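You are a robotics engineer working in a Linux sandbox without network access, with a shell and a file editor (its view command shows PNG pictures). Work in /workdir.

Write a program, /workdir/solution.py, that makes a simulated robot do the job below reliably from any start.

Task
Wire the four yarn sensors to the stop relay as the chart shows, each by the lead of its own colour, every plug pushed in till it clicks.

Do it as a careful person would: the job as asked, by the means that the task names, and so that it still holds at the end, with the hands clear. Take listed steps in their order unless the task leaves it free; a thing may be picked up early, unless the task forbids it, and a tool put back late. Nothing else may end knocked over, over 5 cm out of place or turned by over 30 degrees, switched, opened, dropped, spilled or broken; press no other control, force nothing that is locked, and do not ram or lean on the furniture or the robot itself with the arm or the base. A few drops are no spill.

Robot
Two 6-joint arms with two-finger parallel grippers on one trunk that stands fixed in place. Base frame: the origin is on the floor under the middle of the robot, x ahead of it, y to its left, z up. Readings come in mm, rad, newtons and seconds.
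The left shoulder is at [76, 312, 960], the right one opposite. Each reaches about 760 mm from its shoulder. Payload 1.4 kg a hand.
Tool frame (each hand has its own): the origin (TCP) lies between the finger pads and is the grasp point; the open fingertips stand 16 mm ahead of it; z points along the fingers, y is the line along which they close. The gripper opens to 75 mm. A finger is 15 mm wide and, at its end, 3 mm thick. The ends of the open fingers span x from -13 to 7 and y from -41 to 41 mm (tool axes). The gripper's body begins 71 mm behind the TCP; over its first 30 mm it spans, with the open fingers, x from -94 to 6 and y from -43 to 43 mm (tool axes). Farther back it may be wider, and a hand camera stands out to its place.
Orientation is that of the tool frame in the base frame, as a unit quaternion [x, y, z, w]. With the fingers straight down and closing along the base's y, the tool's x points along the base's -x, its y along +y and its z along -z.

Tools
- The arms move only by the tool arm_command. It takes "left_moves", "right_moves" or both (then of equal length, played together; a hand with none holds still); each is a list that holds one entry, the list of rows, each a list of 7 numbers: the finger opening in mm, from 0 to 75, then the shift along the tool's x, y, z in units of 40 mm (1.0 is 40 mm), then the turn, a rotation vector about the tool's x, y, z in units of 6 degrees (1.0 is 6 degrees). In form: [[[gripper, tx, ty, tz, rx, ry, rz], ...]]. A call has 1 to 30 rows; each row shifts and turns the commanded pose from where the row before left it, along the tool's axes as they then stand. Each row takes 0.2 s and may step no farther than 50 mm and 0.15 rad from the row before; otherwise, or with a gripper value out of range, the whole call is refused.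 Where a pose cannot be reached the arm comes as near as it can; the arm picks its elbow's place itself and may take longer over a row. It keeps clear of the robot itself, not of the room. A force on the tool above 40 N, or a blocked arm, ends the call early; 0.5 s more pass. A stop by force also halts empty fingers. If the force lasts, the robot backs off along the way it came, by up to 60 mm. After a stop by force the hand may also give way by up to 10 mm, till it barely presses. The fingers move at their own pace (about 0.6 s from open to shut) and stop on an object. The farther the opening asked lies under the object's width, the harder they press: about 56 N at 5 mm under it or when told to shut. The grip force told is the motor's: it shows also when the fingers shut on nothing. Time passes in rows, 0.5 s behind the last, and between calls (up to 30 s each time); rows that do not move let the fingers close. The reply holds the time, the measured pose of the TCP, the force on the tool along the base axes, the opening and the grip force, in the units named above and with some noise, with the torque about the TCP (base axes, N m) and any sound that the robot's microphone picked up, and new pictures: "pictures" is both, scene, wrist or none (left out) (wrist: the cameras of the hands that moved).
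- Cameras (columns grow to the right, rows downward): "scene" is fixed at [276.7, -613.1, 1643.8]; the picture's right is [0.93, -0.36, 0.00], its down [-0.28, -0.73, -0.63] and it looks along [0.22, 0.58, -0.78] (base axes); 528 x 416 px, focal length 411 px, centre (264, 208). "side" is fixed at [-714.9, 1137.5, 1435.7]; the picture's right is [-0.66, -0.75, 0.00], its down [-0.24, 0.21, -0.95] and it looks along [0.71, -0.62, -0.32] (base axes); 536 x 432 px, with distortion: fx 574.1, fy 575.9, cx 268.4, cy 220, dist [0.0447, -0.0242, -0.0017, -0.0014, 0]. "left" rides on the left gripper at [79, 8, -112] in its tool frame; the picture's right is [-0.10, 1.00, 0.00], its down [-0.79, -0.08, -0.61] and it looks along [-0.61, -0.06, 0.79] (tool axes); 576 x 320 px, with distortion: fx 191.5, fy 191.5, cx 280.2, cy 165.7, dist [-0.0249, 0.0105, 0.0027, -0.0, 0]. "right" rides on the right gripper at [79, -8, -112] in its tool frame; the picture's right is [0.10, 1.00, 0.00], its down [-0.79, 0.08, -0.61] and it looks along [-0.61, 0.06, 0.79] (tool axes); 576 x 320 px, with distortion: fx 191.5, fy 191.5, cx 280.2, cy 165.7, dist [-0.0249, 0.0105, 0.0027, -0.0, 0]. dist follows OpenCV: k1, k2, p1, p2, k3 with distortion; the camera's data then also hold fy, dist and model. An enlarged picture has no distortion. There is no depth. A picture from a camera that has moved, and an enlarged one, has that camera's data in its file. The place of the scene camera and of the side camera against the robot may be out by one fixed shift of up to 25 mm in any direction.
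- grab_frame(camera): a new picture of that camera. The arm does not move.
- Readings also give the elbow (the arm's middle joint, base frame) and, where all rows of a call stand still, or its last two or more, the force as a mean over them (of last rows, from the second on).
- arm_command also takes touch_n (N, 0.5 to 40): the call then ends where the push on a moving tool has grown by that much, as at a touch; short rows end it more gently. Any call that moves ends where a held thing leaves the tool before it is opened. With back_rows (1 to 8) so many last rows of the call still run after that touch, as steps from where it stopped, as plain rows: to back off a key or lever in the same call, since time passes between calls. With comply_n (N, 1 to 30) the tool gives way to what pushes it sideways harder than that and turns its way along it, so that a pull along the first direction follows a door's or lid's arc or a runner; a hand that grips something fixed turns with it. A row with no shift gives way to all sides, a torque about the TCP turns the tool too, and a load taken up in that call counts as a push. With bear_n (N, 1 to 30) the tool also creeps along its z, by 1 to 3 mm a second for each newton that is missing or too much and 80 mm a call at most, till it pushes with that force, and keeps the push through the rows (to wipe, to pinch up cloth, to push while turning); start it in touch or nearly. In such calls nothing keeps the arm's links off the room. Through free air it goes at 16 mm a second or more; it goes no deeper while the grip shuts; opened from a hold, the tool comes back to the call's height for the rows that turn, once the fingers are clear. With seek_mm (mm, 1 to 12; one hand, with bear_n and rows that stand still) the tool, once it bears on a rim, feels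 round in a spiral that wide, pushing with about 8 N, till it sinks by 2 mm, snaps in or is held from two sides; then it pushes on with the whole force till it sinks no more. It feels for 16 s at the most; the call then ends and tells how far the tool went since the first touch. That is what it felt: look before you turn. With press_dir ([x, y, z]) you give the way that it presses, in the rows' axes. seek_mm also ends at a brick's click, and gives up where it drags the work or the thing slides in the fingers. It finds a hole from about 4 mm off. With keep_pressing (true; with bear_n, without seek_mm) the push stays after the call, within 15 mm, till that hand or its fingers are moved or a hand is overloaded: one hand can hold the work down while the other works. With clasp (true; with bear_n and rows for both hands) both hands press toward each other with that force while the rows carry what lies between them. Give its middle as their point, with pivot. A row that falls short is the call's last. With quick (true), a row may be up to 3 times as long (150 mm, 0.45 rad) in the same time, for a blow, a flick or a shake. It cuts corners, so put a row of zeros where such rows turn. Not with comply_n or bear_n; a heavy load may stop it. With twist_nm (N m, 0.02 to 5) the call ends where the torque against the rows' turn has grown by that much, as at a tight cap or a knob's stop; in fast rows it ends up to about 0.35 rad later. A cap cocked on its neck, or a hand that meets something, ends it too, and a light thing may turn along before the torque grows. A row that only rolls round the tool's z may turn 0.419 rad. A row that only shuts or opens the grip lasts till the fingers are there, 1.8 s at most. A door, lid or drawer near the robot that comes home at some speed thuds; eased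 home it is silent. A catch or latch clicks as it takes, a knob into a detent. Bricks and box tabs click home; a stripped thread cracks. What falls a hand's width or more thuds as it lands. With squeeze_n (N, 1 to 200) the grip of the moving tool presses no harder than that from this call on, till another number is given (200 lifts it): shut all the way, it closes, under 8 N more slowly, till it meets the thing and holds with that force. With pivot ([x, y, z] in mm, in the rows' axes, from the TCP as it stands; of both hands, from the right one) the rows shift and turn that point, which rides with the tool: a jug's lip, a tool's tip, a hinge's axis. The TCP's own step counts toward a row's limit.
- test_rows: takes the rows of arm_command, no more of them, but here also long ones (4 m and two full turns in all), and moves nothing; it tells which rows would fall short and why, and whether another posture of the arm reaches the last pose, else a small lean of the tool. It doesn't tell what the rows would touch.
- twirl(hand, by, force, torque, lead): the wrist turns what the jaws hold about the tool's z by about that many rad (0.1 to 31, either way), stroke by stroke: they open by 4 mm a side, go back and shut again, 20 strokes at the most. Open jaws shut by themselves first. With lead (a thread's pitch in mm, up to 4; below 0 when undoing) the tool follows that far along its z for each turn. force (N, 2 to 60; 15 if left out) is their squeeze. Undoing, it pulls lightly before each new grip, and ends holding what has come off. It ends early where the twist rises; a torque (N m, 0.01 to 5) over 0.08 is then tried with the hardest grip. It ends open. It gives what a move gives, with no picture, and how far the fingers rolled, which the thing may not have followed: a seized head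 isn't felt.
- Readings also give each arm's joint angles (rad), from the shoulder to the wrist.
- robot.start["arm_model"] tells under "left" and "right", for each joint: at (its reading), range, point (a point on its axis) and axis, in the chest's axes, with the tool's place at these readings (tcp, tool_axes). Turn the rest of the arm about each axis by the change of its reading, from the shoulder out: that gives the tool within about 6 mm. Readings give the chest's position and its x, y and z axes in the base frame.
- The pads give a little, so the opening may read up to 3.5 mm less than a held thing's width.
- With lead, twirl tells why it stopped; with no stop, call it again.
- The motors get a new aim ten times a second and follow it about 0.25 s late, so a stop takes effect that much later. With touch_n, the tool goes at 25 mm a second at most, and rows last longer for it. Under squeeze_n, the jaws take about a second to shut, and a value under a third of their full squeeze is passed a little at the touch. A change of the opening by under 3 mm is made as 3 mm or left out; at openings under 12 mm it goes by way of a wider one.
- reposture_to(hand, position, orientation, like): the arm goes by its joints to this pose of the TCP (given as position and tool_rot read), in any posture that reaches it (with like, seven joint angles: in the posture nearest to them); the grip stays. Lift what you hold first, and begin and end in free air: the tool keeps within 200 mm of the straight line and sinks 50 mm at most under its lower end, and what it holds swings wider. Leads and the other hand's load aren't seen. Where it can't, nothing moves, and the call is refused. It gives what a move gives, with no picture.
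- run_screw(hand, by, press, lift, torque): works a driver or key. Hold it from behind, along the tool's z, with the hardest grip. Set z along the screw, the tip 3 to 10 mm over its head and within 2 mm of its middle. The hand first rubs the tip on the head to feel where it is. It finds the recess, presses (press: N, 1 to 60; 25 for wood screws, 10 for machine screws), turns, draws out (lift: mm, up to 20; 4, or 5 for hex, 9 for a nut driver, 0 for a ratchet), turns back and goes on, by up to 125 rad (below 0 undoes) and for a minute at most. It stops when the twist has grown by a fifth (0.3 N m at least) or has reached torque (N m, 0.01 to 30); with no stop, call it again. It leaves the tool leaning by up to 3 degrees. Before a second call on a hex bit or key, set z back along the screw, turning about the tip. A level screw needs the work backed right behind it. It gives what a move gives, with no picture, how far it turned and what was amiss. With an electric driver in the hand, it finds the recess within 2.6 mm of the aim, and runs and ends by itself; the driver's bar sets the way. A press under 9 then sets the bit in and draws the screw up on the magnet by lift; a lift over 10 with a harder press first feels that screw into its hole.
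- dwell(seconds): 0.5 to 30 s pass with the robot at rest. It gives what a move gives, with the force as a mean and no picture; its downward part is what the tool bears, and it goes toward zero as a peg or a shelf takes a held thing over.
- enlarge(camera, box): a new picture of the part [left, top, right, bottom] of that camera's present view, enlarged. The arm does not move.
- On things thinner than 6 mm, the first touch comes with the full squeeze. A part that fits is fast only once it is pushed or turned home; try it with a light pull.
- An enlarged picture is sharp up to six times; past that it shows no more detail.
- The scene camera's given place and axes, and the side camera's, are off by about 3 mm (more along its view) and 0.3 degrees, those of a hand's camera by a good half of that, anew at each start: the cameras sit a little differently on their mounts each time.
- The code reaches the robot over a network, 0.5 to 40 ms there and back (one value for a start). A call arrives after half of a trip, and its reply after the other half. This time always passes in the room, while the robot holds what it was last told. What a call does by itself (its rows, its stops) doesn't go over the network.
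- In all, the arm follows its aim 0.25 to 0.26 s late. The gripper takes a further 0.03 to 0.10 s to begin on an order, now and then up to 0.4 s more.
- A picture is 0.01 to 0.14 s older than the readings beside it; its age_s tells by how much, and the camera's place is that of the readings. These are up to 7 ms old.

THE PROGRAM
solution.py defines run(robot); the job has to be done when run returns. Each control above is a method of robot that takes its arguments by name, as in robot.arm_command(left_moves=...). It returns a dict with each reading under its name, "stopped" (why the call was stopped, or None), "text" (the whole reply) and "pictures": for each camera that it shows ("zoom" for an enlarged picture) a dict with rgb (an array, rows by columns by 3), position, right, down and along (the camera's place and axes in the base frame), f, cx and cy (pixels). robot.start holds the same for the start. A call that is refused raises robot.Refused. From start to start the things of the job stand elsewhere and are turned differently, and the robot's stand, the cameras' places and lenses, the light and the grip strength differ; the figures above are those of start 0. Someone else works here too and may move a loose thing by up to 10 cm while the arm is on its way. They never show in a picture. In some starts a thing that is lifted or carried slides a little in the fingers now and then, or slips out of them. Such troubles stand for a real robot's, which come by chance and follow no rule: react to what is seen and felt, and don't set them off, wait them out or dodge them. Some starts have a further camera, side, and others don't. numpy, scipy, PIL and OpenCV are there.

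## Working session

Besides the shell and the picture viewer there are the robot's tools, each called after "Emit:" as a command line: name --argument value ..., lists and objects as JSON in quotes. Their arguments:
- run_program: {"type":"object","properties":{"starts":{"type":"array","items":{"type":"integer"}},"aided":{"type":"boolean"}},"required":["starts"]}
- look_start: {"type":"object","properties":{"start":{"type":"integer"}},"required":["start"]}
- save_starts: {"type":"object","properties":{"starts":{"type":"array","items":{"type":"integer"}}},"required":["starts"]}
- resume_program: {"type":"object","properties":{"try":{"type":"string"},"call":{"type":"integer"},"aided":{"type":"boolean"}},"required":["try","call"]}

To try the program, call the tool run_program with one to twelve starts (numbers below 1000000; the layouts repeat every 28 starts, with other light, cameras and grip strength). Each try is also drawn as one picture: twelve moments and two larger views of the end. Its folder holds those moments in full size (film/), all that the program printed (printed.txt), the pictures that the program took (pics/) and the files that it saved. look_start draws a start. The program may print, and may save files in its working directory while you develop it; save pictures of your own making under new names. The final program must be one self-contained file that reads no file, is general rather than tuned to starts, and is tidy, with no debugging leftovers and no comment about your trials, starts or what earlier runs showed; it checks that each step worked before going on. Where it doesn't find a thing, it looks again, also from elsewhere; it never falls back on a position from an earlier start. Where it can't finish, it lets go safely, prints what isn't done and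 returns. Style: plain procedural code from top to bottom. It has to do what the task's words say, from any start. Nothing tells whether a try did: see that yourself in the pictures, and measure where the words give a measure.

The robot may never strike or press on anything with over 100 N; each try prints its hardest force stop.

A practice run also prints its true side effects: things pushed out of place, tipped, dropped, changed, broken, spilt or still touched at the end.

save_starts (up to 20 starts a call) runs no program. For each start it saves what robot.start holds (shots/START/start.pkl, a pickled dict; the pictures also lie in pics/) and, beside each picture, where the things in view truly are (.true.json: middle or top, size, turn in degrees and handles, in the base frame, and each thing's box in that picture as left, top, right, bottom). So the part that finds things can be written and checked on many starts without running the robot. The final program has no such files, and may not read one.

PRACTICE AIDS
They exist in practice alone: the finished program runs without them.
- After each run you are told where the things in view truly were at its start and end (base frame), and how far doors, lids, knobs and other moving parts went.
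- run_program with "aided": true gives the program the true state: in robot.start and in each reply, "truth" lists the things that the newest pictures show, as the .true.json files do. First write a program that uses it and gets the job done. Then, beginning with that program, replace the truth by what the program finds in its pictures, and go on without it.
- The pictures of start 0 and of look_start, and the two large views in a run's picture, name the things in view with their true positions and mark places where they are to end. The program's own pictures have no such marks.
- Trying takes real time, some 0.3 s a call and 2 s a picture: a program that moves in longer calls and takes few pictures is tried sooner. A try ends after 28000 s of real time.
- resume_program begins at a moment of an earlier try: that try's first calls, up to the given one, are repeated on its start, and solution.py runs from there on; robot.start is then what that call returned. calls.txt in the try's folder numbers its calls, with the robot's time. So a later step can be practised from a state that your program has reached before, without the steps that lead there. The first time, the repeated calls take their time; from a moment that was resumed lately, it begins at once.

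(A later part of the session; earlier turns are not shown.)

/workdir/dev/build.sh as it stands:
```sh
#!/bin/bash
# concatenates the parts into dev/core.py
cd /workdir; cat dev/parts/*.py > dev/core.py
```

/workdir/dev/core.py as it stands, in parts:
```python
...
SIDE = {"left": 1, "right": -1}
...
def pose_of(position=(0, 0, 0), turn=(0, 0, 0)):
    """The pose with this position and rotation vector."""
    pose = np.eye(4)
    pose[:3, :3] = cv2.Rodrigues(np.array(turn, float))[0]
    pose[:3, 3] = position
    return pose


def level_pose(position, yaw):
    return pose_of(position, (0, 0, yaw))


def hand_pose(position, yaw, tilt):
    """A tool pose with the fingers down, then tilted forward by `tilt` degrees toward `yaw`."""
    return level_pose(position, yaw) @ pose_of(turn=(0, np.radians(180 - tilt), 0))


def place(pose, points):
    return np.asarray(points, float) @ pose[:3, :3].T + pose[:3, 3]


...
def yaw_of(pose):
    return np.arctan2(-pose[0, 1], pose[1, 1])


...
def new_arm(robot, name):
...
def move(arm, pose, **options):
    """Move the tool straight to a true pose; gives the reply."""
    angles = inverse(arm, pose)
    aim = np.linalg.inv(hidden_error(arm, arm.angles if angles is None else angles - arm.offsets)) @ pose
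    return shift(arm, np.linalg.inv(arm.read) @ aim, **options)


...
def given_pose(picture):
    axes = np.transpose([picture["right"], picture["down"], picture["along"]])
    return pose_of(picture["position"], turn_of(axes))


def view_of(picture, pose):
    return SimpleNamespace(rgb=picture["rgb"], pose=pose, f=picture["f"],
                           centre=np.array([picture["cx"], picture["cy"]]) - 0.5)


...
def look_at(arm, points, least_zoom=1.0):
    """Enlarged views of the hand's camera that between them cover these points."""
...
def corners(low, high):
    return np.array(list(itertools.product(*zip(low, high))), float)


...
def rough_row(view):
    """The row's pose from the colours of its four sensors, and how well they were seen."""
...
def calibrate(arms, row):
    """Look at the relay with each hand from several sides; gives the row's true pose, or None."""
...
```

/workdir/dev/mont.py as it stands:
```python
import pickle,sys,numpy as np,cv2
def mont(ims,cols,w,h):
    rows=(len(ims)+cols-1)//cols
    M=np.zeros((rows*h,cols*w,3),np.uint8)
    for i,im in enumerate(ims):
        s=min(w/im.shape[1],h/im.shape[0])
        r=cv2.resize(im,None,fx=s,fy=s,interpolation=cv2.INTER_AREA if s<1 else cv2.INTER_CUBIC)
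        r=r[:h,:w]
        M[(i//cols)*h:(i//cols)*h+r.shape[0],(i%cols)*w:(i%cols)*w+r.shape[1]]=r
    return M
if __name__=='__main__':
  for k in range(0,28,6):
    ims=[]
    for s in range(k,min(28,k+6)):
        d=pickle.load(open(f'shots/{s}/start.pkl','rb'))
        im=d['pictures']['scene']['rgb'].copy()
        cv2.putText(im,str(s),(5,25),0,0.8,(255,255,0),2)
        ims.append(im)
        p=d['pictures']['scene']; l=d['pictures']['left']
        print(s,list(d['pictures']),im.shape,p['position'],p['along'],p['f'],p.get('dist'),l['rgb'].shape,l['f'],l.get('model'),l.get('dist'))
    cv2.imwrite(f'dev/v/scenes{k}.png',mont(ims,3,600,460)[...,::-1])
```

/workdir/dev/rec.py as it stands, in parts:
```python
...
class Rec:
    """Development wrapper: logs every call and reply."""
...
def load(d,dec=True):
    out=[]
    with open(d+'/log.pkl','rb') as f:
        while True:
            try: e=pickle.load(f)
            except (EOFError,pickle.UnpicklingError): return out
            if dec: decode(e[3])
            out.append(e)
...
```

```bash
cd /workdir; cat dev/parts/40_see.py dev/parts/50_row.py dev/parts/60_plug.py; cat dev/rec.py; cat solution.py
```

```text
# ---------------------------------------------------------------- pictures

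def given_pose(picture):
    axes = np.transpose([picture["right"], picture["down"], picture["along"]])
    return pose_of(picture["position"], turn_of(axes))


def view_of(picture, pose):
    return SimpleNamespace(rgb=picture["rgb"], pose=pose, f=picture["f"],
                           centre=np.array([picture["cx"], picture["cy"]]) - 0.5)


def project(view, points):
    seen = local(view.pose, points)
    return view.f * seen[..., :2] / np.maximum(seen[..., 2:], 1.0) + view.centre


def on_level(view, pixel, height):
    """The point at this height that a pixel shows."""
    ray = view.pose[:3, :3] @ np.append((pixel - view.centre) / view.f, 1)
    return view.pose[:3, 3] + ray * (height - view.pose[2, 3]) / ray[2]


def sample(image, pixels):
    """The image at a grid of pixel positions; black outside it."""
    pixels = np.clip(pixels, -9, 9999).astype(np.float32)
    return cv2.remap(image, pixels[..., 0], pixels[..., 1], cv2.INTER_LINEAR)


def enlarged(arm, box):
    picture = arm.robot.enlarge(camera=arm.name, box=[int(round(b)) for b in box])["pictures"]["zoom"]
    return view_of(picture, hidden_error(arm, arm.angles) @ given_pose(picture))


def look_at(arm, points, least_zoom=1.0):
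    """Enlarged views of the hand's camera that between them cover these points."""
    size = np.array(arm.lens["rgb"].shape[1::-1])
    whole = view_of(arm.lens, tool_pose(arm) @ arm.camera)
    pixels = np.clip(project(whole, points), 0, size)
    low, high = pixels.min(0), pixels.max(0)
    half = size / np.clip(min(size / (high - low + 1)), least_zoom, 6.0) / 2
    middles = []
    for first, last, reach, limit in zip(low, high, half, size):
        count = 1 + int(np.ceil(max(last - first - 2 * reach, 0) / (1.6 * reach)))
        spread = np.linspace(first + reach, last - reach, count) if count > 1 else [(first + last) / 2]
        middles.append(np.clip(spread, reach, limit - reach))
    return [enlarged(arm, np.r_[middle - half, middle + half]) for middle in itertools.product(*middles)]


def corners(low, high):
    return np.array(list(itertools.product(*zip(low, high))), float)


def colourfulness(rgb, colour):
    """How purely each pixel has this colour: about 0.7 on a plug, under 0.25 on the bench."""
    r, g, b = np.moveaxis(np.asarray(rgb, np.float32), -1, 0)
    excess = {"red": lambda: r - np.maximum(g, b) - np.maximum(g - b, 0),
              "yellow": lambda: np.minimum(r, g) - b,
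              "green": lambda: g - np.maximum(r, b),
              "blue": lambda: b - np.maximum(r, g)}[colour]()
    return excess / (np.maximum(np.maximum(r, g), b) + 8)


def plan_view(views, low, high):
    """Views from one place, joined into one that looks straight down with a pixel to the mm of bench."""
    eye = views[0].pose[:3, 3]
    x, y = np.meshgrid(np.arange(high[0], low[0], -1.0), np.arange(high[1], low[1], -1.0), indexing="ij")
    ground = np.dstack([x, y, np.full(x.shape, TABLE_Z + 2)])
    total = 0
    for view in views:
        covered = np.dstack([view.rgb, np.ones(view.rgb.shape[:2])]).astype(np.float32)
        total = total + sample(covered, project(view, ground))
    return SimpleNamespace(rgb=total[..., :3] / np.maximum(total[..., 3:], 1e-3),
                           pose=pose_of(eye, np.array([1, -1, 0]) * np.pi / np.sqrt(2)),
                           f=eye[2] - TABLE_Z - 2, centre=np.array([high[1] - eye[1], high[0] - eye[0]]),
                           ground=ground)


# ---------------------------------------------------------------- the sensors and the relay

def rough_row(view):
    """The row's pose from the colours of its four sensors, and how well they were seen."""
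    x, y, yaw = np.meshgrid(np.arange(380, 640, 4.0), np.arange(-200, 201, 4.0), np.radians(np.arange(-24, 25)))
    score = 0
    for colour, along in SENSOR_Y.items():
        image = cv2.GaussianBlur(np.clip(colourfulness(view.rgb, colour) * 5 - 1.25, 0, 1), (0, 0), 1.0)
        for depth, aside in corners((10, along - 10), (38, along + 10)):
            top = np.stack([x + depth * np.cos(yaw) - aside * np.sin(yaw),
                            y + depth * np.sin(yaw) + aside * np.cos(yaw), np.full(x.shape, TABLE_Z + 70)], -1)
            for drop in (0, 45):
                score = score + sample(image, project(view, top - (0, 0, drop)).reshape(len(x), -1, 2)) / 32
    best = score.reshape(x.shape) > score.max() - 0.02
    return level_pose((x[best].mean(), y[best].mean(), TABLE_Z + SOCKET_HEIGHT), yaw[best].mean()), score.max()


def dark_spots(view, row):
    """Dark spots on a light ground in the plane of the row's front: y, z, area, roundness."""
    scale = 3
    y, z = np.meshgrid(np.arange(-300, 300, 1 / scale), np.arange(-70, 90, 1 / scale))
    pixels = project(view, place(row, np.dstack([0 * y, y, z])))
    rgb = sample(cv2.GaussianBlur(view.rgb.astype(np.float32), (0, 0), 0.7), pixels)
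    grey = rgb.min(2)
    ground = cv2.morphologyEx(grey, cv2.MORPH_CLOSE, cv2.getStructuringElement(cv2.MORPH_ELLIPSE, (37, 37)))
    labels, _ = ndimage.label((grey < 0.6 * ground) & (ground > 30))
    spots = []
    for number, box in enumerate(ndimage.find_objects(labels), 1):
        inside = labels[box] == number
        area = inside.sum() / scale ** 2
        if 20 < area < 260 and np.percentile(rgb[box][inside].max(1) / ground[box][inside], 70) < 0.65:
            spot = np.array([y[box][inside], z[box][inside]])
            spots.append([*spot.mean(1), area, area / (2 * np.pi * spot.var(1).sum())])
    return np.reshape(spots, (-1, 4))


def pair_marks(spots, slack):
    """Index pairs (spot, mark) under the best turn, stretch and shift (up to `slack`) of the spots."""
    found, marks = spots[:, 0] + 1j * spots[:, 1], MARKS[:, 1] + 1j * MARKS[:, 2]
    alike = (abs(np.log(spots[:, 2:3] / MARK_AREA)) < 0.3 + slack / 300) \
        & ((spots[:, 3:] > 0.93) == (MARKS[:, 2] == 0))
    options = np.argwhere(alike & (abs(found[:, None] - marks) < slack))
    best, best_score = np.zeros((0, 2), int), 0
    for (a, m), (b, n) in itertools.combinations(options, 2):
        if a == b or m == n:
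            continue
        stretch = (marks[n] - marks[m]) / (found[b] - found[a])
        if abs(stretch - 1) < 0.03 + slack / 350:
            miss = abs(((found - found[a]) * stretch + marks[m])[:, None] - marks)
            near = alike & (miss < 2 + slack / 20)
            score = (1 - miss[near] / 12).sum() - abs(stretch - 1)
            if score > best_score:
                best, best_score = np.argwhere(near), score
    return best


def sight_marks(views, row, slack):
    """Sightings (view, marks in the row's frame, their pixels) for each view that shows some."""
    sightings = []
    for view in views:
        spots = dark_spots(view, row)
        spot, mark = pair_marks(spots, slack).T
        if len(spot):
            pixels = project(view, place(row, np.insert(spots[spot, :2], 0, 0, axis=1)))
            sightings.append((view, MARKS[mark], pixels))
    return sightings


def sighting_misses(sightings, row):
    """How far the marks lie from where they were seen, in units of a sighting's usual error."""
    misses = []
    for view, marks, pixels in sightings:
        points = place(row, marks)
        usual = 0.2 + np.where(marks[:, 2:] == 0, 0.08, 0.2) * view.f / local(view.pose, points)[:, 2:]
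        misses.append((project(view, points) - pixels) / usual)
    return np.concatenate(misses).ravel()


def fit_row(sightings, row, slack):
    """The row's pose as these sightings show it."""
    middle = pose_of(np.concatenate([marks for _, marks, _ in sightings]).mean(0))
    spread = np.repeat([slack / 3, slack / 1000], 3)

    def moved(change):
        return row @ middle @ pose_of(*(change * spread).reshape(2, 3)) @ np.linalg.inv(middle)

    fit = least_squares(lambda change: np.r_[sighting_misses(sightings, moved(change)), change],
                        np.zeros(6), loss="soft_l1")
    return moved(fit.x)


def study_row(arm, row):
    """The row's pose as the hand's camera sees it; None unless the whole relay is in view."""
    sightings = sight_marks(look_at(arm, place(row, corners((0, -140, -40), (0, 140, 70)))), row, 70)
    if not sightings or len(sightings[0][1]) < 7:
        return None
    seen = fit_row(sightings, row, 70)
    sightings += sight_marks(look_at(arm, place(seen, corners((0, -245, 0), (0, 245, 20))), 2.4), seen, 15)
    return fit_row(sightings, seen, 70)


def reconcile(arms, looks, row):
    """The row's true pose from the looks at it; also sets what each arm's readings are out by."""
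    def apply(change):
        for arm, values in zip(arms, change[3:].reshape(len(arms), -1)):
            arm.offsets, arm.misplaced = np.radians(2.5) * values[:7], 4 * values[7:]
        return row @ level_pose((15 * change[0], 15 * change[1], 0), np.radians(0.8) * change[2])

    def misses(change):
        true_row, out = apply(change), [change]
        for arm, angles, read, seen in looks:
            miss = np.linalg.inv(hidden_error(arm, angles) @ read) @ true_row @ np.linalg.inv(seen) @ read
            out += [miss[:3, 3] / 2, turn_of(miss) / np.radians(0.3)]
        return np.concatenate(out)

    return apply(least_squares(misses, np.zeros(3 + 10 * len(arms)), loss="soft_l1", f_scale=2).x)


def calibrate(arms, row):
    """Look at the relay with each hand from several sides; gives the row's true pose, or None."""
    looks = []
    for arm in arms:
        home, own = tool_pose(arm), []
        for back, aside, up, yaw, tilt in ((70, 130, 130, -20, 25), (90, 20, 90, 0, 35), (45, 30, 140, 15, 20),
                                           (110, 60, 150, 0, 35), (80, -20, 130, 0, 35)):
            move(arm, row @ hand_pose((-back, arm.side * aside, up), arm.side * np.radians(yaw), tilt), rest=2)
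            seen = study_row(arm, row)
            if seen is not None:
                own.append((arm, arm.angles, arm.read, seen))
            if len(own) == 3:
                break
        move(arm, home)
        if not own:
            return None
        looks += own
    return reconcile(arms, looks, row)


# ---------------------------------------------------------------- the plugs

def body_points():
    """Points on the rounded corners of a plug's body."""
    ways = np.array([way for way in itertools.product(range(5), repeat=3) if sum(way) == 4], float)
    ways /= np.linalg.norm(ways, axis=1, keepdims=True)
    return (corners((-1, -1, -1), (1, 1, 1))[:, None] * (BODY_HALF + BODY_ROUNDING * (ways - 1))).reshape(-1, 3)


def tube_points(*rings):
    """Points on rings (x, radius) round a plug's axis."""
    return np.array([(x, radius * np.cos(a), radius * np.sin(a))
                     for x, radius in rings for a in np.radians(np.arange(0, 360, 30))])


def silhouette(pixels, shape):
    """A mask of the convex hull of these pixel positions."""
    mask = np.zeros(shape, np.uint8)
    hull = cv2.convexHull(np.round(np.clip(pixels, -5000, 5000) * 8).astype(np.int32))
    return cv2.fillConvexPoly(mask, hull, 1, shift=3) > 0


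def widen(mask, radius):
    disc = cv2.getStructuringElement(cv2.MORPH_ELLIPSE, (2 * radius + 1, 2 * radius + 1))
    return cv2.dilate(mask.astype(np.uint8), disc) > 0


def lying_plugs(plan, colour, allowed):
    """Poses of this colour's plugs in a plan view: a coloured block, bare bench round it, a dark boot."""
    tinted = np.clip((colourfulness(plan.rgb, colour) - 0.22) / 0.2, 0, 1)
    light = plan.rgb.max(2)
    dark = np.clip(1.4 * (1 - light / (cv2.morphologyEx(light, cv2.MORPH_CLOSE, np.ones((19, 19))) + 1)), 0, 1)
    layers = (tinted, dark * (1 - tinted))
    thickness = cv2.distanceTransform(((tinted > 0.5) & allowed).astype(np.uint8), cv2.DIST_L2, 5)
    peaks = np.argwhere((thickness > 4.5) & (thickness == ndimage.maximum_filter(thickness, 9)))
    body, boot = body_points(), tube_points((-BODY_HALF[0], 3.2), (BOOT_END, 2.0))
    cord = tube_points((BOOT_END - 2, 1.5), (BOOT_END - 10, 1.5))
    found, tried, half, reach = [], [], 45, 14
    for peak in peaks[:, ::-1]:
        if any(abs(peak - other).max() < 8 for other in tried):
            continue
        tried.append(peak)
        windows = [cv2.getRectSubPix(layer, (2 * (half + reach) + 1,) * 2, peak.tolist()) for layer in layers]
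        middle = on_level(plan, peak, TABLE_Z + BODY_HALF[2])
        for yaw in np.radians(np.arange(-180, 180, 7.5)):
            block, neck, tail = (silhouette(project(plan, place(level_pose(middle, yaw), part)) - peak + half,
                                            (2 * half + 1,) * 2) for part in (0.93 * body, boot, cord))
            neck, around = neck & ~block, widen(block, 5) & ~widen(block, 1)
            patterns = (block / block.sum() - 0.8 * around / around.sum() + 0.25 * tail / max(tail.sum(), 1)
                        - 0.3 * neck / max(neck.sum(), 1), 0.5 * neck / max(neck.sum(), 1))
            score = sum(cv2.matchTemplate(window, pattern.astype(np.float32), cv2.TM_CCORR)
                        for window, pattern in zip(windows, patterns))
            _, best, _, where = cv2.minMaxLoc(score)
            found.append((best, level_pose(on_level(plan, peak + where - reach, middle[2]), yaw)))
    plugs = []
    for score, pose in sorted(found, key=lambda entry: -entry[0]):
        if score > 0.5 and all(np.linalg.norm(local(pose, other[:3, 3]) / (24, 11, 11)) > 1 for _, other in plugs):
            plugs.append((score, pose))
    return plugs


def outline(view, plug):
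    """Evenly spread points (in the plug's frame) on the outline of its body, with their image normals."""
    body = body_points()
    pixels = project(view, place(plug, body))
    ring = cv2.convexHull(pixels.astype(np.float32), returnPoints=False)[:, 0]
    ring = np.append(ring, ring[0])
    sides = np.diff(pixels[ring], axis=0)
    lengths = np.linalg.norm(sides, axis=1)
    run = np.append(0, np.cumsum(lengths))
    stations = (np.arange(120) + 0.5) / 120 * run[-1]
    side = np.searchsorted(run, stations) - 1
    points = np.transpose([np.interp(stations, run, body[ring, axis]) for axis in range(3)])
    normals = sides[side, ::-1] * (1, -1) / lengths[side, None]
    boot = tube_points((-BODY_HALF[0], 5.0), (BOOT_END, 3.8), (BOOT_END - 12, 3.8))
    hidden = silhouette(project(view, place(plug, boot)), view.rgb.shape[:2]).astype(np.float32)
    free = sample(hidden, project(view, place(plug, points))[None])[0] < 0.5
    return points[free], normals[free]


def edge_offsets(view, tint, pixels, normals, reach, scale):
    """How far along each normal (in pixels) the colour ends, and whether it clearly does."""
    band = max(4, int(2 * 0.7 * scale))
    steps = np.arange(-int(2 * reach * scale) - band, int(2 * reach * scale) + band + 1) / 2
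    lines = pixels[:, None] + steps[:, None] * normals[:, None]
    drop = ndimage.correlate1d(sample(tint, lines), np.r_[np.ones(band), 0, -np.ones(band)] / band)
    drop[:, :band] = drop[:, -band:] = 0
    at = np.argmax(drop * (1 - 0.4 * abs(steps) / steps[-1]), 1).clip(band, len(steps) - band - 1)
    each = np.arange(len(at))
    across = sample(view.rgb.astype(np.float32), lines)[each[:, None], at[:, None] + np.arange(-band, band + 1)]
    across -= 0.8 * across.mean(2, keepdims=True)
    outer = across[:, -2:].mean(1, keepdims=True)
    contrast = across[:, :2].mean(1, keepdims=True) - outer
    inside = np.clip(((across - outer) * contrast).sum(2) / ((contrast ** 2).sum(2) + 1), 0.2, 0.8)
    offsets = steps[at] + (inside - 0.5).sum(1) / 0.6 / 2
    ends = lines[each, at + band]
    framed = np.all((ends > 0) & (ends < np.array(tint.shape[::-1]) - 1), axis=1)
    return offsets, (drop[each, at] > 0.3) & framed


def fit_plug(view, colour, guess, spread, start=None):
    """A plug's pose from its outline, and the share of the outline that agrees with the picture.

    `spread` tells how far off the guess may be along (mm) and about (degrees) the plug's axes.
    """
    tint = cv2.GaussianBlur(np.clip((colourfulness(view.rgb, colour) - 0.2) / 0.4, 0, 1), (0, 0), 0.8)
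    scale = view.f / local(view.pose, guess[:3, 3])[2]
    spread = np.r_[spread[:3], np.radians(spread[3:])]
    change = np.zeros(6) if start is None else np.r_[local(guess, start), 0, 0, 0] / spread

    def moved(change):
        return guess @ pose_of(*(change * spread).reshape(2, 3))

    for reach in (5.0, 4.0, 2.5, 1.5, 0.8, 0.8):
        points, normals = outline(view, moved(change))
        if len(points) < 30:
            return guess, 0.0
        pixels = project(view, place(moved(change), points))
        offsets, clear = edge_offsets(view, tint, pixels, normals, reach, scale)
        usual = max(0.1 * reach * scale, 0.4)

        def gaps(change):
            return ((project(view, place(moved(change), points)) - pixels) * normals).sum(1) - offsets

        def misses(change):
            gap = gaps(change)[clear] / usual
            return np.r_[0.6 * np.sign(gap) * np.sqrt(np.log1p(gap ** 2)), change]

        change = least_squares(misses, change, max_nfev=15).x
    return moved(change), np.mean(clear & (abs(gaps(change)) < max(0.3 * scale, 1.2)))
import pickle, time, copy, cv2, numpy as np
class Rec:
    """Development wrapper: logs every call and reply."""
    def __init__(s,robot):
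        s._r=robot; s.start=robot.start; s.Refused=robot.Refused; s.n=0
        s.f=open('log.pkl','wb'); s._dump(0,'start',{},robot.start)
    def _dump(s,n,name,kw,r):
        r=dict(r); r['pictures']={c:{k:(v if k!='rgb' else cv2.imencode('.png',v,[cv2.IMWRITE_PNG_COMPRESSION,1])[1]) for k,v in p.items()} for c,p in (r.get('pictures') or {}).items()}
        pickle.dump((n,name,kw,r),s.f); s.f.flush()
    def __getattr__(s,name):
        fn=getattr(s._r,name)
        def call(**kw):
            s.n+=1
            r=fn(**kw); s._dump(s.n,name,kw,r); s.last=r
            return r
        return call
def load(d,dec=True):
    out=[]
    with open(d+'/log.pkl','rb') as f:
        while True:
            try: e=pickle.load(f)
            except (EOFError,pickle.UnpicklingError): return out
            if dec: decode(e[3])
            out.append(e)
def decode(r):
    for p in r['pictures'].values():
        if p['rgb'].ndim<3: p['rgb']=cv2.imdecode(p['rgb'],1)
    return r
class Replay:
    Refused=RuntimeError
    def __init__(s,d,at=0):
        s.L=load(d,False); s.start=decode(s.L[0][3]); s.n=at
    def __getattr__(s,name):
        def call(**kw):
            s.n+=1; e=s.L[s.n]; assert e[1]==name,(s.n,e[1],name)
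            r=dict(e[3]); r['pictures']={k:dict(v) for k,v in r['pictures'].items()}
            return decode(r)
        return call
import sys
sys.path.insert(0,'/workdir/dev')
from rec import Rec
from core import *
def run(robot):
    robot=Rec(robot); s=robot.start
    arms=[new_arm(robot,n) for n in SIDE]
    p=s['pictures']['scene']; sv=view_of(p,given_pose(p)); row,sc=rough_row(sv)
    for P in [place(row,(0,y,0)) for y in (-150,0,150)]+[t['centre'] for t in s['truth'] if 'plug' in t['name']][::2]:
        c=np.clip(project(sv,P),(66,52),(528-66,416-52)); robot.enlarge(camera='scene',box=[int(v) for v in (c[0]-66,c[1]-52,c[0]+66,c[1]+52)])
    for arm in arms:
        home=tool_pose(arm)
        for back,aside,up,yaw,tilt in ((60,280,140,-45,30),(70,130,130,-20,25),(80,130,100,0,35),(90,-40,90,0,35),(90,20,90,0,35),(45,30,140,15,20),(70,60,120,0,32)):
            move(arm,row@hand_pose((-back,arm.side*aside,up),arm.side*np.radians(yaw),tilt),rest=2)
            look_at(arm,place(row,corners((0,-140,-40),(0,140,70))))
            look_at(arm,place(row,corners((0,-260,0),(0,260,20))),2.4)
        move(arm,hand_pose((450,arm.side*130,1060),0,45),rest=2,pictures='wrist')
        enlarged(arm,[120,0,456,187])
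        for x,z,tilt in ((450,1080,25),(380,1050,0)):
            move(arm,hand_pose((x,arm.side*380,z),0,tilt),rest=2,pictures='wrist')
            for u in (80,210,340):
                for v in (0,70): enlarged(arm,[u,v,u+144,v+80])
        move(arm,home)
```

View /workdir/start0/pics/000_scene.png

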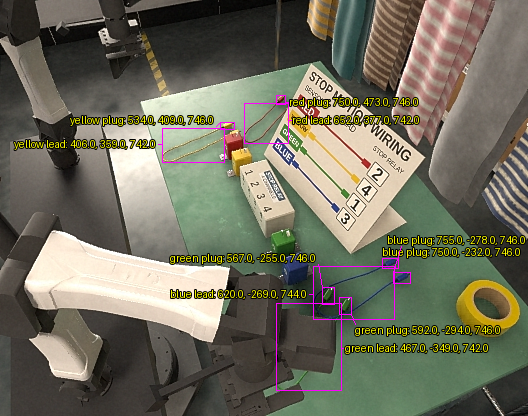

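```bash
cd /workdir; cat dev/sh.py dev/lst.py dev/t7.py; python3 dev/lst.py; python3 dev/sh.py runs/007_start3 2 40 46 52 54
```

```text
# sh.py run cols n n n ... : montage of logged pictures
import sys,cv2,numpy as np,glob
sys.path.insert(0,'/workdir/dev')
from mont import mont
from rec import load,decode
d=sorted(glob.glob('/workdir/runs/'+sys.argv[1]))[-1]; cols=int(sys.argv[2])
ns=[]
for a in sys.argv[3:]:
    if '-' in a: x,y=a.split('-'); ns+=range(int(x),int(y)+1)
    else: ns.append(int(a))
L={e[0]:e for e in load(d,False)}
ims=[]
for n in ns:
    if n not in L: continue
    for c,p in decode(L[n][3])['pictures'].items():
        im=p['rgb'].copy(); cv2.putText(im,f"{n} {L[n][2].get('camera',c)}",(3,14),0,0.5,(255,255,0),1); ims.append(im)
w=max(i.shape[1] for i in ims); h=max(i.shape[0] for i in ims)
s=min(1,1800/(w*cols))
cv2.imwrite('/workdir/dev/v/a.png',mont(ims,cols,int(w*s),int(h*s))[...,::-1])
import json,glob,pickle
names=set()
for s in range(28):
    T={}
    for f in glob.glob(f'shots/{s}/pics/*.true.json'):
        for t in json.load(open(f))['things']:
            T[(t['name'],tuple(t.get('centre',())))]=t; names.add(t['name'])
    d=pickle.load(open(f'shots/{s}/start.pkl','rb'))
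    print(s,'chest',d['chest position'][2],' '.join(f"{k[0][0]}({k[1][0]:.0f},{k[1][1]:.0f},{k[1][2]:.0f}|{(t['yaw']+180)%180-90:.0f})" for k,t in sorted(T.items()) if 'plug' in k[0]))
print(names)
from rec import *
import core,time
from core import *
from mont import mont
np.set_printoptions(suppress=True,precision=1,linewidth=200)
S=pickle.load(open('dev/surveys.pkl','rb')); false=[]
for s,(row,truth,PV,CH) in S.items():
    o=f'{s}'; t0=time.time()
    for name,k,vs in PV:
        if k!=8: continue
        sg=SIDE[name]; p=plan_view(vs,(480,min(sg*100,sg*650)),(850,max(sg*100,sg*650)))
        for col in (COLOURS[:2] if sg>0 else COLOURS[2:]):
            F=lying_plugs(p,col,np.ones(p.rgb.shape[:2],bool)); used=set()
            for t in truth:
                if t['name']==col+' plug':
                    m=[i for i,(sc,P) in enumerate(F) if np.linalg.norm(P[:3,3]-t['centre'])<18]
                    if not m: o+=' MISS'; continue
                    sc,P=F[m[0]]; used.add(m[0]); e=P[:2,3]-t['centre'][:2]; o+=f" {col[0]}{sc:.2f}({e[0]:.0f},{e[1]:.0f}|{np.degrees(yaw_of(P))-t['yaw']-90:.0f})"
            false+=[(round(sc,2),s,col,P[:2,3]) for i,(sc,P) in enumerate(F) if i not in used]
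    print(o,round(time.time()-t0,1))
print(sorted(false,key=lambda f:-f[0])[:8])
0 chest 960.1 b(750,-232,746|6) b(755,-278,746|6) g(567,-255,746|34) g(592,-294,746|34) r(750,473,746|34) r(776,435,746|34) y(534,409,746|11) y(543,364,746|11)
1 chest 960.1 b(651,-466,746|-9) b(658,-421,746|-9) g(715,-356,746|21) g(732,-399,746|21) r(626,396,746|-1) r(627,442,746|-1) y(575,312,746|34) y(601,274,746|34)
2 chest 960.0 b(663,-416,746|-24) b(682,-374,746|-24) g(573,-347,746|30) g(596,-387,746|30) r(691,351,746|34) r(716,313,746|34) y(655,220,746|-23) y(673,262,746|-23)
3 chest 960.2 b(575,-446,746|-11) b(590,-402,746|-19) g(673,-263,746|32) g(698,-302,746|32) r(614,441,746|-12) r(624,486,746|-12) y(551,311,746|-7) y(557,356,746|-7)
4 chest 960.1 b(604,-459,746|15) b(616,-503,746|15) g(536,-345,746|28) g(558,-385,746|28) r(603,347,746|-20) r(619,391,746|-20) y(765,273,746|21) y(781,230,746|21)
5 chest 959.9 b(546,-468,746|-20) b(562,-424,746|-20) g(703,-346,746|-32) g(728,-308,746|-32) r(571,426,746|8) r(577,380,746|8) y(642,293,746|-17) y(657,337,746|-17)
6 chest 960.1 b(592,-406,746|-8) b(598,-361,746|-8) g(670,-241,746|7) g(676,-287,746|7) r(744,429,746|10) r(752,384,746|10) y(599,318,746|-4) y(602,364,746|-4)
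7 chest 960.1 b(555,-280,746|8) b(561,-325,746|8) g(579,-174,746|16) g(592,-218,746|16) r(629,525,746|-9) r(636,570,746|-9) y(570,451,746|29) y(592,411,746|29)
8 chest 959.9 b(673,-297,746|11) b(682,-342,746|11) g(535,-368,746|-18) g(549,-324,746|-18) r(740,331,746|10) r(748,286,746|10) y(593,290,746|29) y(615,249,746|28)
9 chest 959.9 b(684,-473,746|-12) b(694,-428,746|-12) g(624,-235,746|4) g(627,-281,746|4) r(625,400,746|-11) r(634,446,746|-11) y(601,255,746|22) y(618,213,746|22)
10 chest 960.1 b(502,-576,746|-28) b(523,-535,746|-28) g(528,-438,746|-26) g(548,-397,746|-26) r(598,338,746|-2) r(599,384,746|-2) y(698,180,746|-32) y(722,219,746|-32)
11 chest 959.9 b(527,-389,746|-15) b(539,-345,746|-15) g(608,-292,746|-11) g(617,-247,746|-11) r(752,467,746|2) r(754,421,746|2) y(572,384,746|4) y(575,338,746|4)
12 chest 960.1 b(688,-399,746|-26) b(708,-357,746|-26) g(730,-255,746|-1) g(731,-209,746|-1) r(757,420,746|26) r(777,378,746|26) y(553,308,746|-6) y(558,353,746|-6)
13 chest 959.9 b(547,-350,746|17) b(560,-394,746|17) g(595,-260,746|-33) g(620,-222,746|-33) r(549,440,746|-14) r(560,485,746|-14) y(540,336,746|0) y(541,382,746|0)
14 chest 959.9 b(760,-284,746|16) b(772,-328,746|16) g(537,-274,746|3) g(540,-320,746|3) r(696,392,746|1) r(708,432,746|7) y(732,255,746|-23) y(748,298,746|-20)
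15 chest 959.8 b(682,-408,746|-36) b(709,-371,746|-36) g(753,-314,746|-4) g(756,-268,746|-4) r(539,419,746|34) r(551,379,746|22) y(688,342,746|6) y(695,296,746|6)
16 chest 959.9 b(528,-444,746|4) b(531,-490,746|4) g(748,-272,746|7) g(753,-318,746|7) r(750,347,746|0) r(750,393,746|0) y(662,315,746|9) y(669,270,746|9)
17 chest 960.0 b(581,-495,746|-9) b(588,-450,746|-9) g(572,-286,746|2) g(573,-332,746|2) r(699,408,746|-10) r(707,453,746|-10) y(574,367,746|11) y(583,322,746|11)
18 chest 960.0 b(588,-449,746|-36) b(615,-412,747|-37) g(733,-275,746|16) g(746,-319,746|16) r(745,436,746|4) r(747,390,746|4) y(696,311,746|1) y(697,265,746|1)
19 chest 960.0 b(573,-499,746|15) b(579,-542,746|5) g(677,-362,746|28) g(699,-402,746|28) r(720,354,746|-10) r(728,399,746|-10) y(711,286,746|22) y(729,243,746|22)
20 chest 959.9 b(511,-345,746|13) b(521,-390,746|13) g(675,-194,746|24) g(694,-236,746|24) r(736,458,746|-25) r(754,500,746|-17) y(698,352,746|-40) y(727,388,746|-39)
21 chest 960.1 b(647,-375,746|37) b(674,-412,746|37) g(757,-257,746|-36) g(784,-220,746|-36) r(572,417,746|3) r(574,370,746|6) y(634,408,746|5) y(659,367,746|10)
22 chest 959.8 b(723,-228,746|22) b(740,-271,746|22) g(562,-312,746|-25) g(581,-270,746|-25) r(736,424,746|-2) r(737,470,746|-2) y(521,399,746|12) y(531,354,746|12)
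23 chest 959.9 b(732,-376,746|20) b(747,-420,746|20) g(661,-354,746|-4) g(664,-308,746|-4) r(512,320,746|4) r(515,274,746|4) y(604,340,746|31) y(628,301,746|31)
24 chest 960.1 b(673,-373,746|24) b(691,-415,746|24) g(574,-404,746|-17) g(588,-360,746|-17) r(569,342,746|-11) r(578,387,746|-11) y(570,254,746|-2) y(572,300,746|-2)
25 chest 959.9 b(716,-280,746|6) b(721,-326,746|6) g(575,-292,746|38) g(604,-328,746|38) r(737,284,746|-37) r(765,321,746|-37) y(546,312,746|-8) y(552,357,746|-8)
26 chest 960.0 b(718,-331,746|18) b(732,-375,746|18) g(622,-358,746|-14) g(633,-313,746|-14) r(677,391,746|0) r(678,437,746|0) y(502,354,746|19) y(517,310,746|19)
27 chest 960.1 b(762,-461,746|-9) b(770,-415,746|-9) g(635,-289,746|-8) g(641,-243,746|-8) r(709,361,746|23) r(726,319,746|23) y(571,274,746|-33) y(596,313,746|-33)
{'blue lead', 'red lead', 'green lead', 'yellow lead', 'blue plug', 'yellow plug', 'red plug', 'wiring chart', 'green plug'}Traceback (most recent call last):
  File "/workdir/dev/sh.py", line 6, in <module>
    d=sorted(glob.glob('/workdir/runs/'+sys.argv[1]))[-1]; cols=int(sys.argv[2])
      ~~~~~~~~~~~~~~~~~~~~~~~~~~~~~~~~~~~~~~~~~~~~~~~^^^^
IndexError: list index out of range
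```

View /workdir/dev/v/a.png

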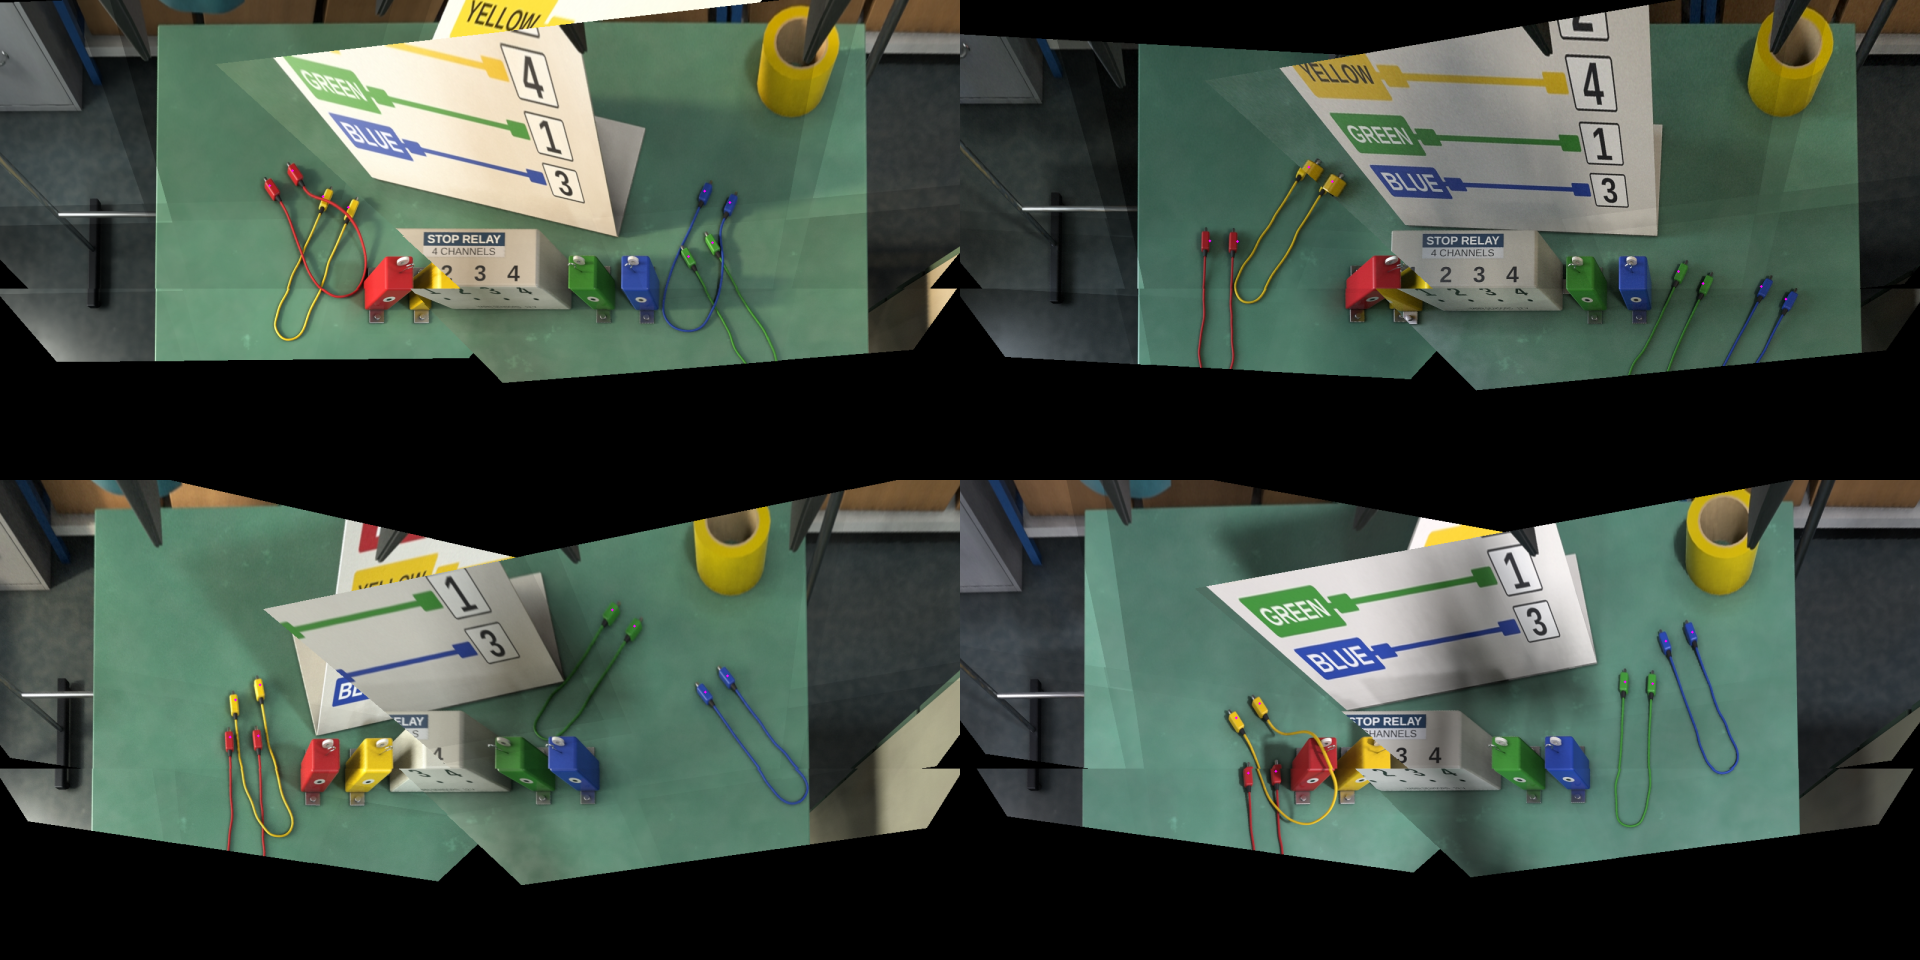

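```bash
cd /workdir; python3 dev/sh.py 007_start3 2 40 46 52 54; cat runs/007_start3/calls.txt | cut -c1-150 | sed -n 36,60p
```

```text
36 38.8 s arm_command
37 39.5 s arm_command
38 40.3 s arm_command
39 41.0 s arm_command
40 41.0 s enlarge
41 42.0 s arm_command
42 42.7 s arm_command
43 43.5 s arm_command
44 44.2 s arm_command
45 44.9 s arm_command
46 44.9 s enlarge
47 45.9 s arm_command
48 46.8 s arm_command
49 47.8 s arm_command
50 48.7 s arm_command
51 49.6 s arm_command
52 49.6 s enlarge
53 51.0 s arm_command
54 51.0 s enlarge
55 52.2 s arm_command
56 52.2 s grab_frame
57 54.4 s arm_command
58 54.4 s grab_frame
59 56.5 s arm_command
60 57.3 s arm_command
```

View /workdir/dev/v/a.png

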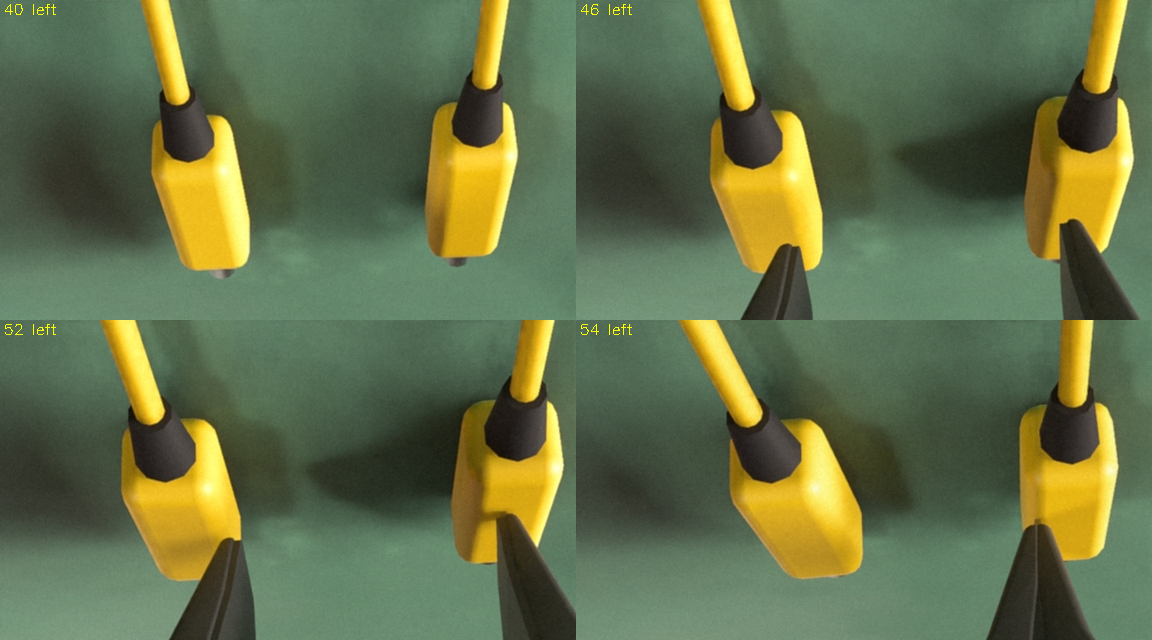

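```bash
cd /workdir; cat > dev/t8.py <<'E'
from rec import *
import core,time
from core import *
from mont import mont
np.set_printoptions(suppress=True,precision=2,linewidth=200)
L=load('/workdir/runs/007_start3')
print(L[0][3].keys())
for n in (39,40,45,46):
    print(n,L[n][1],{k:v for k,v in L[n][2].items() if 'moves' not in k},[ (k,v) for k,v in L[n][3].items() if k in('left_position','left_tool_rot','truth','text')])
E
python3 dev/t8.py | cut -c1-1500
```

```text
dict_keys(['stopped', 'text', 'clock', 'left_position', 'left_tool_rot', 'left_wrist_force', 'left_torque', 'left_grip_width', 'left_grip_force', 'left_joint angles', 'left_elbow', 'right_position', 'right_tool_rot', 'right_wrist_force', 'right_torque', 'right_grip_width', 'right_grip_force', 'right_joint angles', 'right_elbow', 'chest position', 'chest axes', 'truth', 'pictures', 'arm_model'])
39 arm_command {} [('text', "clock: 41.0\nleft_position: [543.6, 335.6, 795.7]\nleft_tool_rot: [0.006, 0.961, -0.017, 0.276]\nleft_wrist_force: [-0.9, 0.1, 0.5]\nleft_torque: [0.02, 0.01, 0.01]\nleft_grip_width: 36.0\nleft_grip_force: 0.0\nleft_joint angles: [-0.096, 0.684, 0.0, 1.723, 0.18, 1.484, -0.084]\nleft_elbow: [245.9, 317.9, 1164.2]\nright_position: [259.4, -460.6, 983.5]\nright_tool_rot: [0.004, 1.0, -0.003, -0.003]\nright_wrist_force: [-0.2, 1.0, -0.8]\nright_torque: [-0.02, -0.01, -0.01]\nright_grip_width: 74.9\nright_grip_force: 0.1\nright_joint angles: [-0.579, 0.075, 0.0, 1.735, 1.333, 1.58, -0.571]\nright_elbow: [93.0, -322.2, 1222.9]\nleft joints allow a turn about the tool's z of: [1.92, -2.094]\nchest position: [0.1, 0.3, 960.2]\nchest axes: [[1.0, 0.0, 0.0], [0.0, 1.0, 0.0], [0.0, 0.0, 1.0]]"), ('left_position', [543.6, 335.6, 795.7]), ('left_tool_rot', [0.006, 0.961, -0.017, 0.276]), ('truth',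 [{'name': 'red lead', 'centre': [487.0, 491.0, 742.0], 'corners': [[398.0, 525.0, 742.0], [390.0, 496.0, 742.0], [592.0, 446.0, 746.0], [602.0, 491.0, 746.0]], 'top_z': 746.0}, {'name': 'red plug', 'centre': [624.0, 486.0, 746.0], 'size': [13.0, 13.0, 50.0], 'yaw': -102.0, 'tilt': 90, 'foot_top_z': [740.0, 753.0]}, {'name': 'red plug', 'centre': [614.0, 441.0, 746.0], 'size': [13.0, 13.0, 50.0], 'yaw': -102.0, 'tilt': 90, 'foot_top_z': [740.0, 753.0]}, {'name': 'yellow lead', 'centre': [419.0, 351.0, 742.0], 'corners': [[327.0, 379.0, 742.0], [320.0, 346.0, 742.0], 
40 enlarge {'camera': 'left', 'box': [212, 74, 325, 137]} [('text', '4.99 times; it has an f, cx and cy of its own'), ('truth', [{'name': 'red lead', 'centre': [487.0, 491.0, 742.0], 'corners': [[398.0, 525.0, 742.0], [390.0, 496.0, 742.0], [592.0, 446.0, 746.0], [602.0, 491.0, 746.0]], 'top_z': 746.0}, {'name': 'red plug', 'centre': [624.0, 486.0, 746.0], 'size': [13.0, 13.0, 50.0], 'yaw': -102.0, 'tilt': 90, 'foot_top_z': [740.0, 753.0]}, {'name': 'red plug', 'centre': [614.0, 441.0, 746.0], 'size': [13.0, 13.0, 50.0], 'yaw': -102.0, 'tilt': 90, 'foot_top_z': [740.0, 753.0]}, {'name': 'yellow lead', 'centre': [419.0, 351.0, 742.0], 'corners': [[327.0, 379.0, 742.0], [320.0, 346.0, 742.0], [528.0, 314.0, 746.0], [534.0, 359.0, 746.0]], 'top_z': 746.0}, {'name': 'yellow plug', 'centre': [557.0, 356.0, 746.0], 'size': [13.0, 13.0, 50.0], 'yaw': -97.0, 'tilt': 90, 'foot_top_z': [740.0, 753.0]}, {'name': 'yellow plug', 'centre': [551.0, 311.0, 746.0], 'size': [13.0, 13.0, 50.0], 'yaw': -97.0, 'tilt': 90, 'foot_top_z': [740.0, 753.0]}, {'name': 'green lead', 'centre': [572.0, -355.0, 743.0], 'corners': [[654.0, -276.0, 746.0], [483.0, -390.0, 745.0], [500.0, -419.0, 742.0], [678.0, -314.0, 746.0]], 'top_z': 746.0},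 {'name': 'green plug', 'centre': [673.0, -263.0, 746.0], 'size': [13.0, 13.0, 50.0], 'yaw': -58.0, 'tilt': 90, 'foot_top_z': [740.0, 753.0]}, {'name': 'green plug', 'centre': [698.0, -302.0, 746.0], 'size': [13.0, 13.0, 50.0], 'yaw': -58.0, 'tilt': 90, 'foot_top_z': [7
45 arm_command {} [('text', "clock: 44.9\nleft_position: [541.9, 335.9, 774.5]\nleft_tool_rot: [0.005, 0.962, -0.019, 0.273]\nleft_wrist_force: [-2.3, -0.4, 0.9]\nleft_torque: [0.01, -0.02, -0.02]\nleft_grip_width: 36.0\nleft_grip_force: 0.2\nleft_joint angles: [-0.098, 0.731, 0.0, 1.74, 0.12, 1.482, -0.082]\nleft_elbow: [254.9, 319.0, 1156.8]\nright_position: [259.4, -460.7, 983.5]\nright_tool_rot: [0.004, 1.0, -0.003, -0.003]\nright_wrist_force: [-0.1, -0.4, -0.2]\nright_torque: [0.02, -0.02, 0.01]\nright_grip_width: 74.9\nright_grip_force: 0.1\nright_joint angles: [-0.579, 0.075, 0.0, 1.735, 1.333, 1.58, -0.571]\nright_elbow: [93.0, -322.2, 1222.9]\nleft joints allow a turn about the tool's z of: [1.92, -2.094]\nchest position: [0.1, 0.3, 960.2]\nchest axes: [[1.0, 0.0, 0.0], [0.0, 1.0, 0.0], [0.0, 0.0, 1.0]]"), ('left_position', [541.9, 335.9, 774.5]), ('left_tool_rot', [0.005, 0.962, -0.019, 0.273]), ('truth', [{'name': 'red lead', 'centre': [487.0, 491.0, 742.0], 'corners': [[398.0, 525.0, 742.0], [390.0, 496.0, 742.0], [592.0, 446.0, 746.0], [602.0, 491.0, 746.0]], 'top_z': 746.0}, {'name': 'red plug', 'centre': [624.0, 486.0, 746.0], 'size': [13.0, 13.0, 50.0], 'yaw': -102.0, 'tilt': 90, 'foot_top_z': [740.0, 753.0]}, {'name': 'red plug', 'centre': [614.0, 441.0, 746.0], 'size': [13.0, 13.0, 50.0], 'yaw': -102.0, 'tilt': 90, 'foot_top_z': [740.0, 753.0]}, {'name': 'yellow lead', 'centre': [419.0, 351.0, 742.0], 'corners': [[327.0, 379.0, 742.0], [320.0, 346.0, 742.0],
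46 enlarge {'camera': 'left', 'box': [218, 100, 321, 157]} [('text', '5.56 times; it has an f, cx and cy of its own'), ('truth', [{'name': 'red lead', 'centre': [487.0, 491.0, 742.0], 'corners': [[398.0, 525.0, 742.0], [390.0, 496.0, 742.0], [592.0, 446.0, 746.0], [602.0, 491.0, 746.0]], 'top_z': 746.0}, {'name': 'red plug', 'centre': [624.0, 486.0, 746.0], 'size': [13.0, 13.0, 50.0], 'yaw': -102.0, 'tilt': 90, 'foot_top_z': [740.0, 753.0]}, {'name': 'red plug', 'centre': [614.0, 441.0, 746.0], 'size': [13.0, 13.0, 50.0], 'yaw': -102.0, 'tilt': 90, 'foot_top_z': [740.0, 753.0]}, {'name': 'yellow lead', 'centre': [419.0, 351.0, 742.0], 'corners': [[327.0, 379.0, 742.0], [320.0, 346.0, 742.0], [528.0, 314.0, 746.0], [534.0, 359.0, 746.0]], 'top_z': 746.0}, {'name': 'yellow plug', 'centre': [557.0, 356.0, 746.0], 'size': [13.0, 13.0, 50.0], 'yaw': -97.0, 'tilt': 90, 'foot_top_z': [740.0, 753.0]}, {'name': 'yellow plug', 'centre': [551.0, 311.0, 746.0], 'size': [13.0, 13.0, 50.0], 'yaw': -97.0, 'tilt': 90, 'foot_top_z': [740.0, 753.0]}, {'name': 'green lead', 'centre': [572.0, -355.0, 743.0], 'corners': [[654.0, -276.0, 746.0], [483.0, -390.0, 745.0], [500.0, -419.0, 742.0], [678.0, -314.0, 746.0]], 'top_z': 746.0}, {'name': 'green plug', 'centre': [673.0, -263.0, 746.0], 'size': [13.0, 13.0, 50.0], 'yaw': -58.0, 'tilt': 90, 'foot_top_z': [740.0, 753.0]}, {'name': 'green plug', 'centre': [698.0, -302.0, 746.0], 'size': [13.0, 13.0, 50.0], 'yaw': -58.0, 'tilt': 90, 'foot_top_z': [
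```

```bash
cd /workdir; bash dev/build.sh; cat > solution.py <<'E'
import sys,pickle
sys.path.insert(0,'/workdir/dev')
from rec import Rec
from core import *
np.set_printoptions(suppress=True,precision=1,linewidth=200)
def run(robot):
    robot=Rec(robot); s=robot.start
    arms=[new_arm(robot,n) for n in SIDE]
    p=s['pictures']['scene']; sv=view_of(p,given_pose(p)); row,sc=rough_row(sv)
    row=calibrate(arms,row)
    print('row',row[:3,3],np.degrees(yaw_of(row)),robot.n)
    pickle.dump((row,[(a.offsets,a.misplaced) for a in arms]),open('cal.pkl','wb'))
    arm=arms[0]
    t=[t for t in robot.grab_frame(camera='left')['truth'] if t['name']=='yellow plug'][0]
    plug=level_pose(t['centre'],np.radians(t['yaw']+90))@pose_of((1,0,0.5))
    for yaw,tilt,up in ((-90,0,40),(-60,10,40),(0,0,40)):
        move(arm,plug@hand_pose((0,0,120),np.radians(yaw),tilt))
        move(arm,plug@hand_pose((0,0,up),np.radians(yaw),tilt),rest=3)
        look_at(arm,place(plug,corners((-35,-15,-10),(35,15,10)))); print('top',robot.n)
    G=hand_pose((-4,0,0),0,32)@pose_of((0,0,-10))
    arm.opening=34
    move(arm,plug@G@pose_of((0,0,-35)),rest=3)
    v=look_at(arm,place(plug,corners((-35,-25,-10),(35,25,10))))[0]; print('hover',robot.n)
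E

```

```text
(no output)
```

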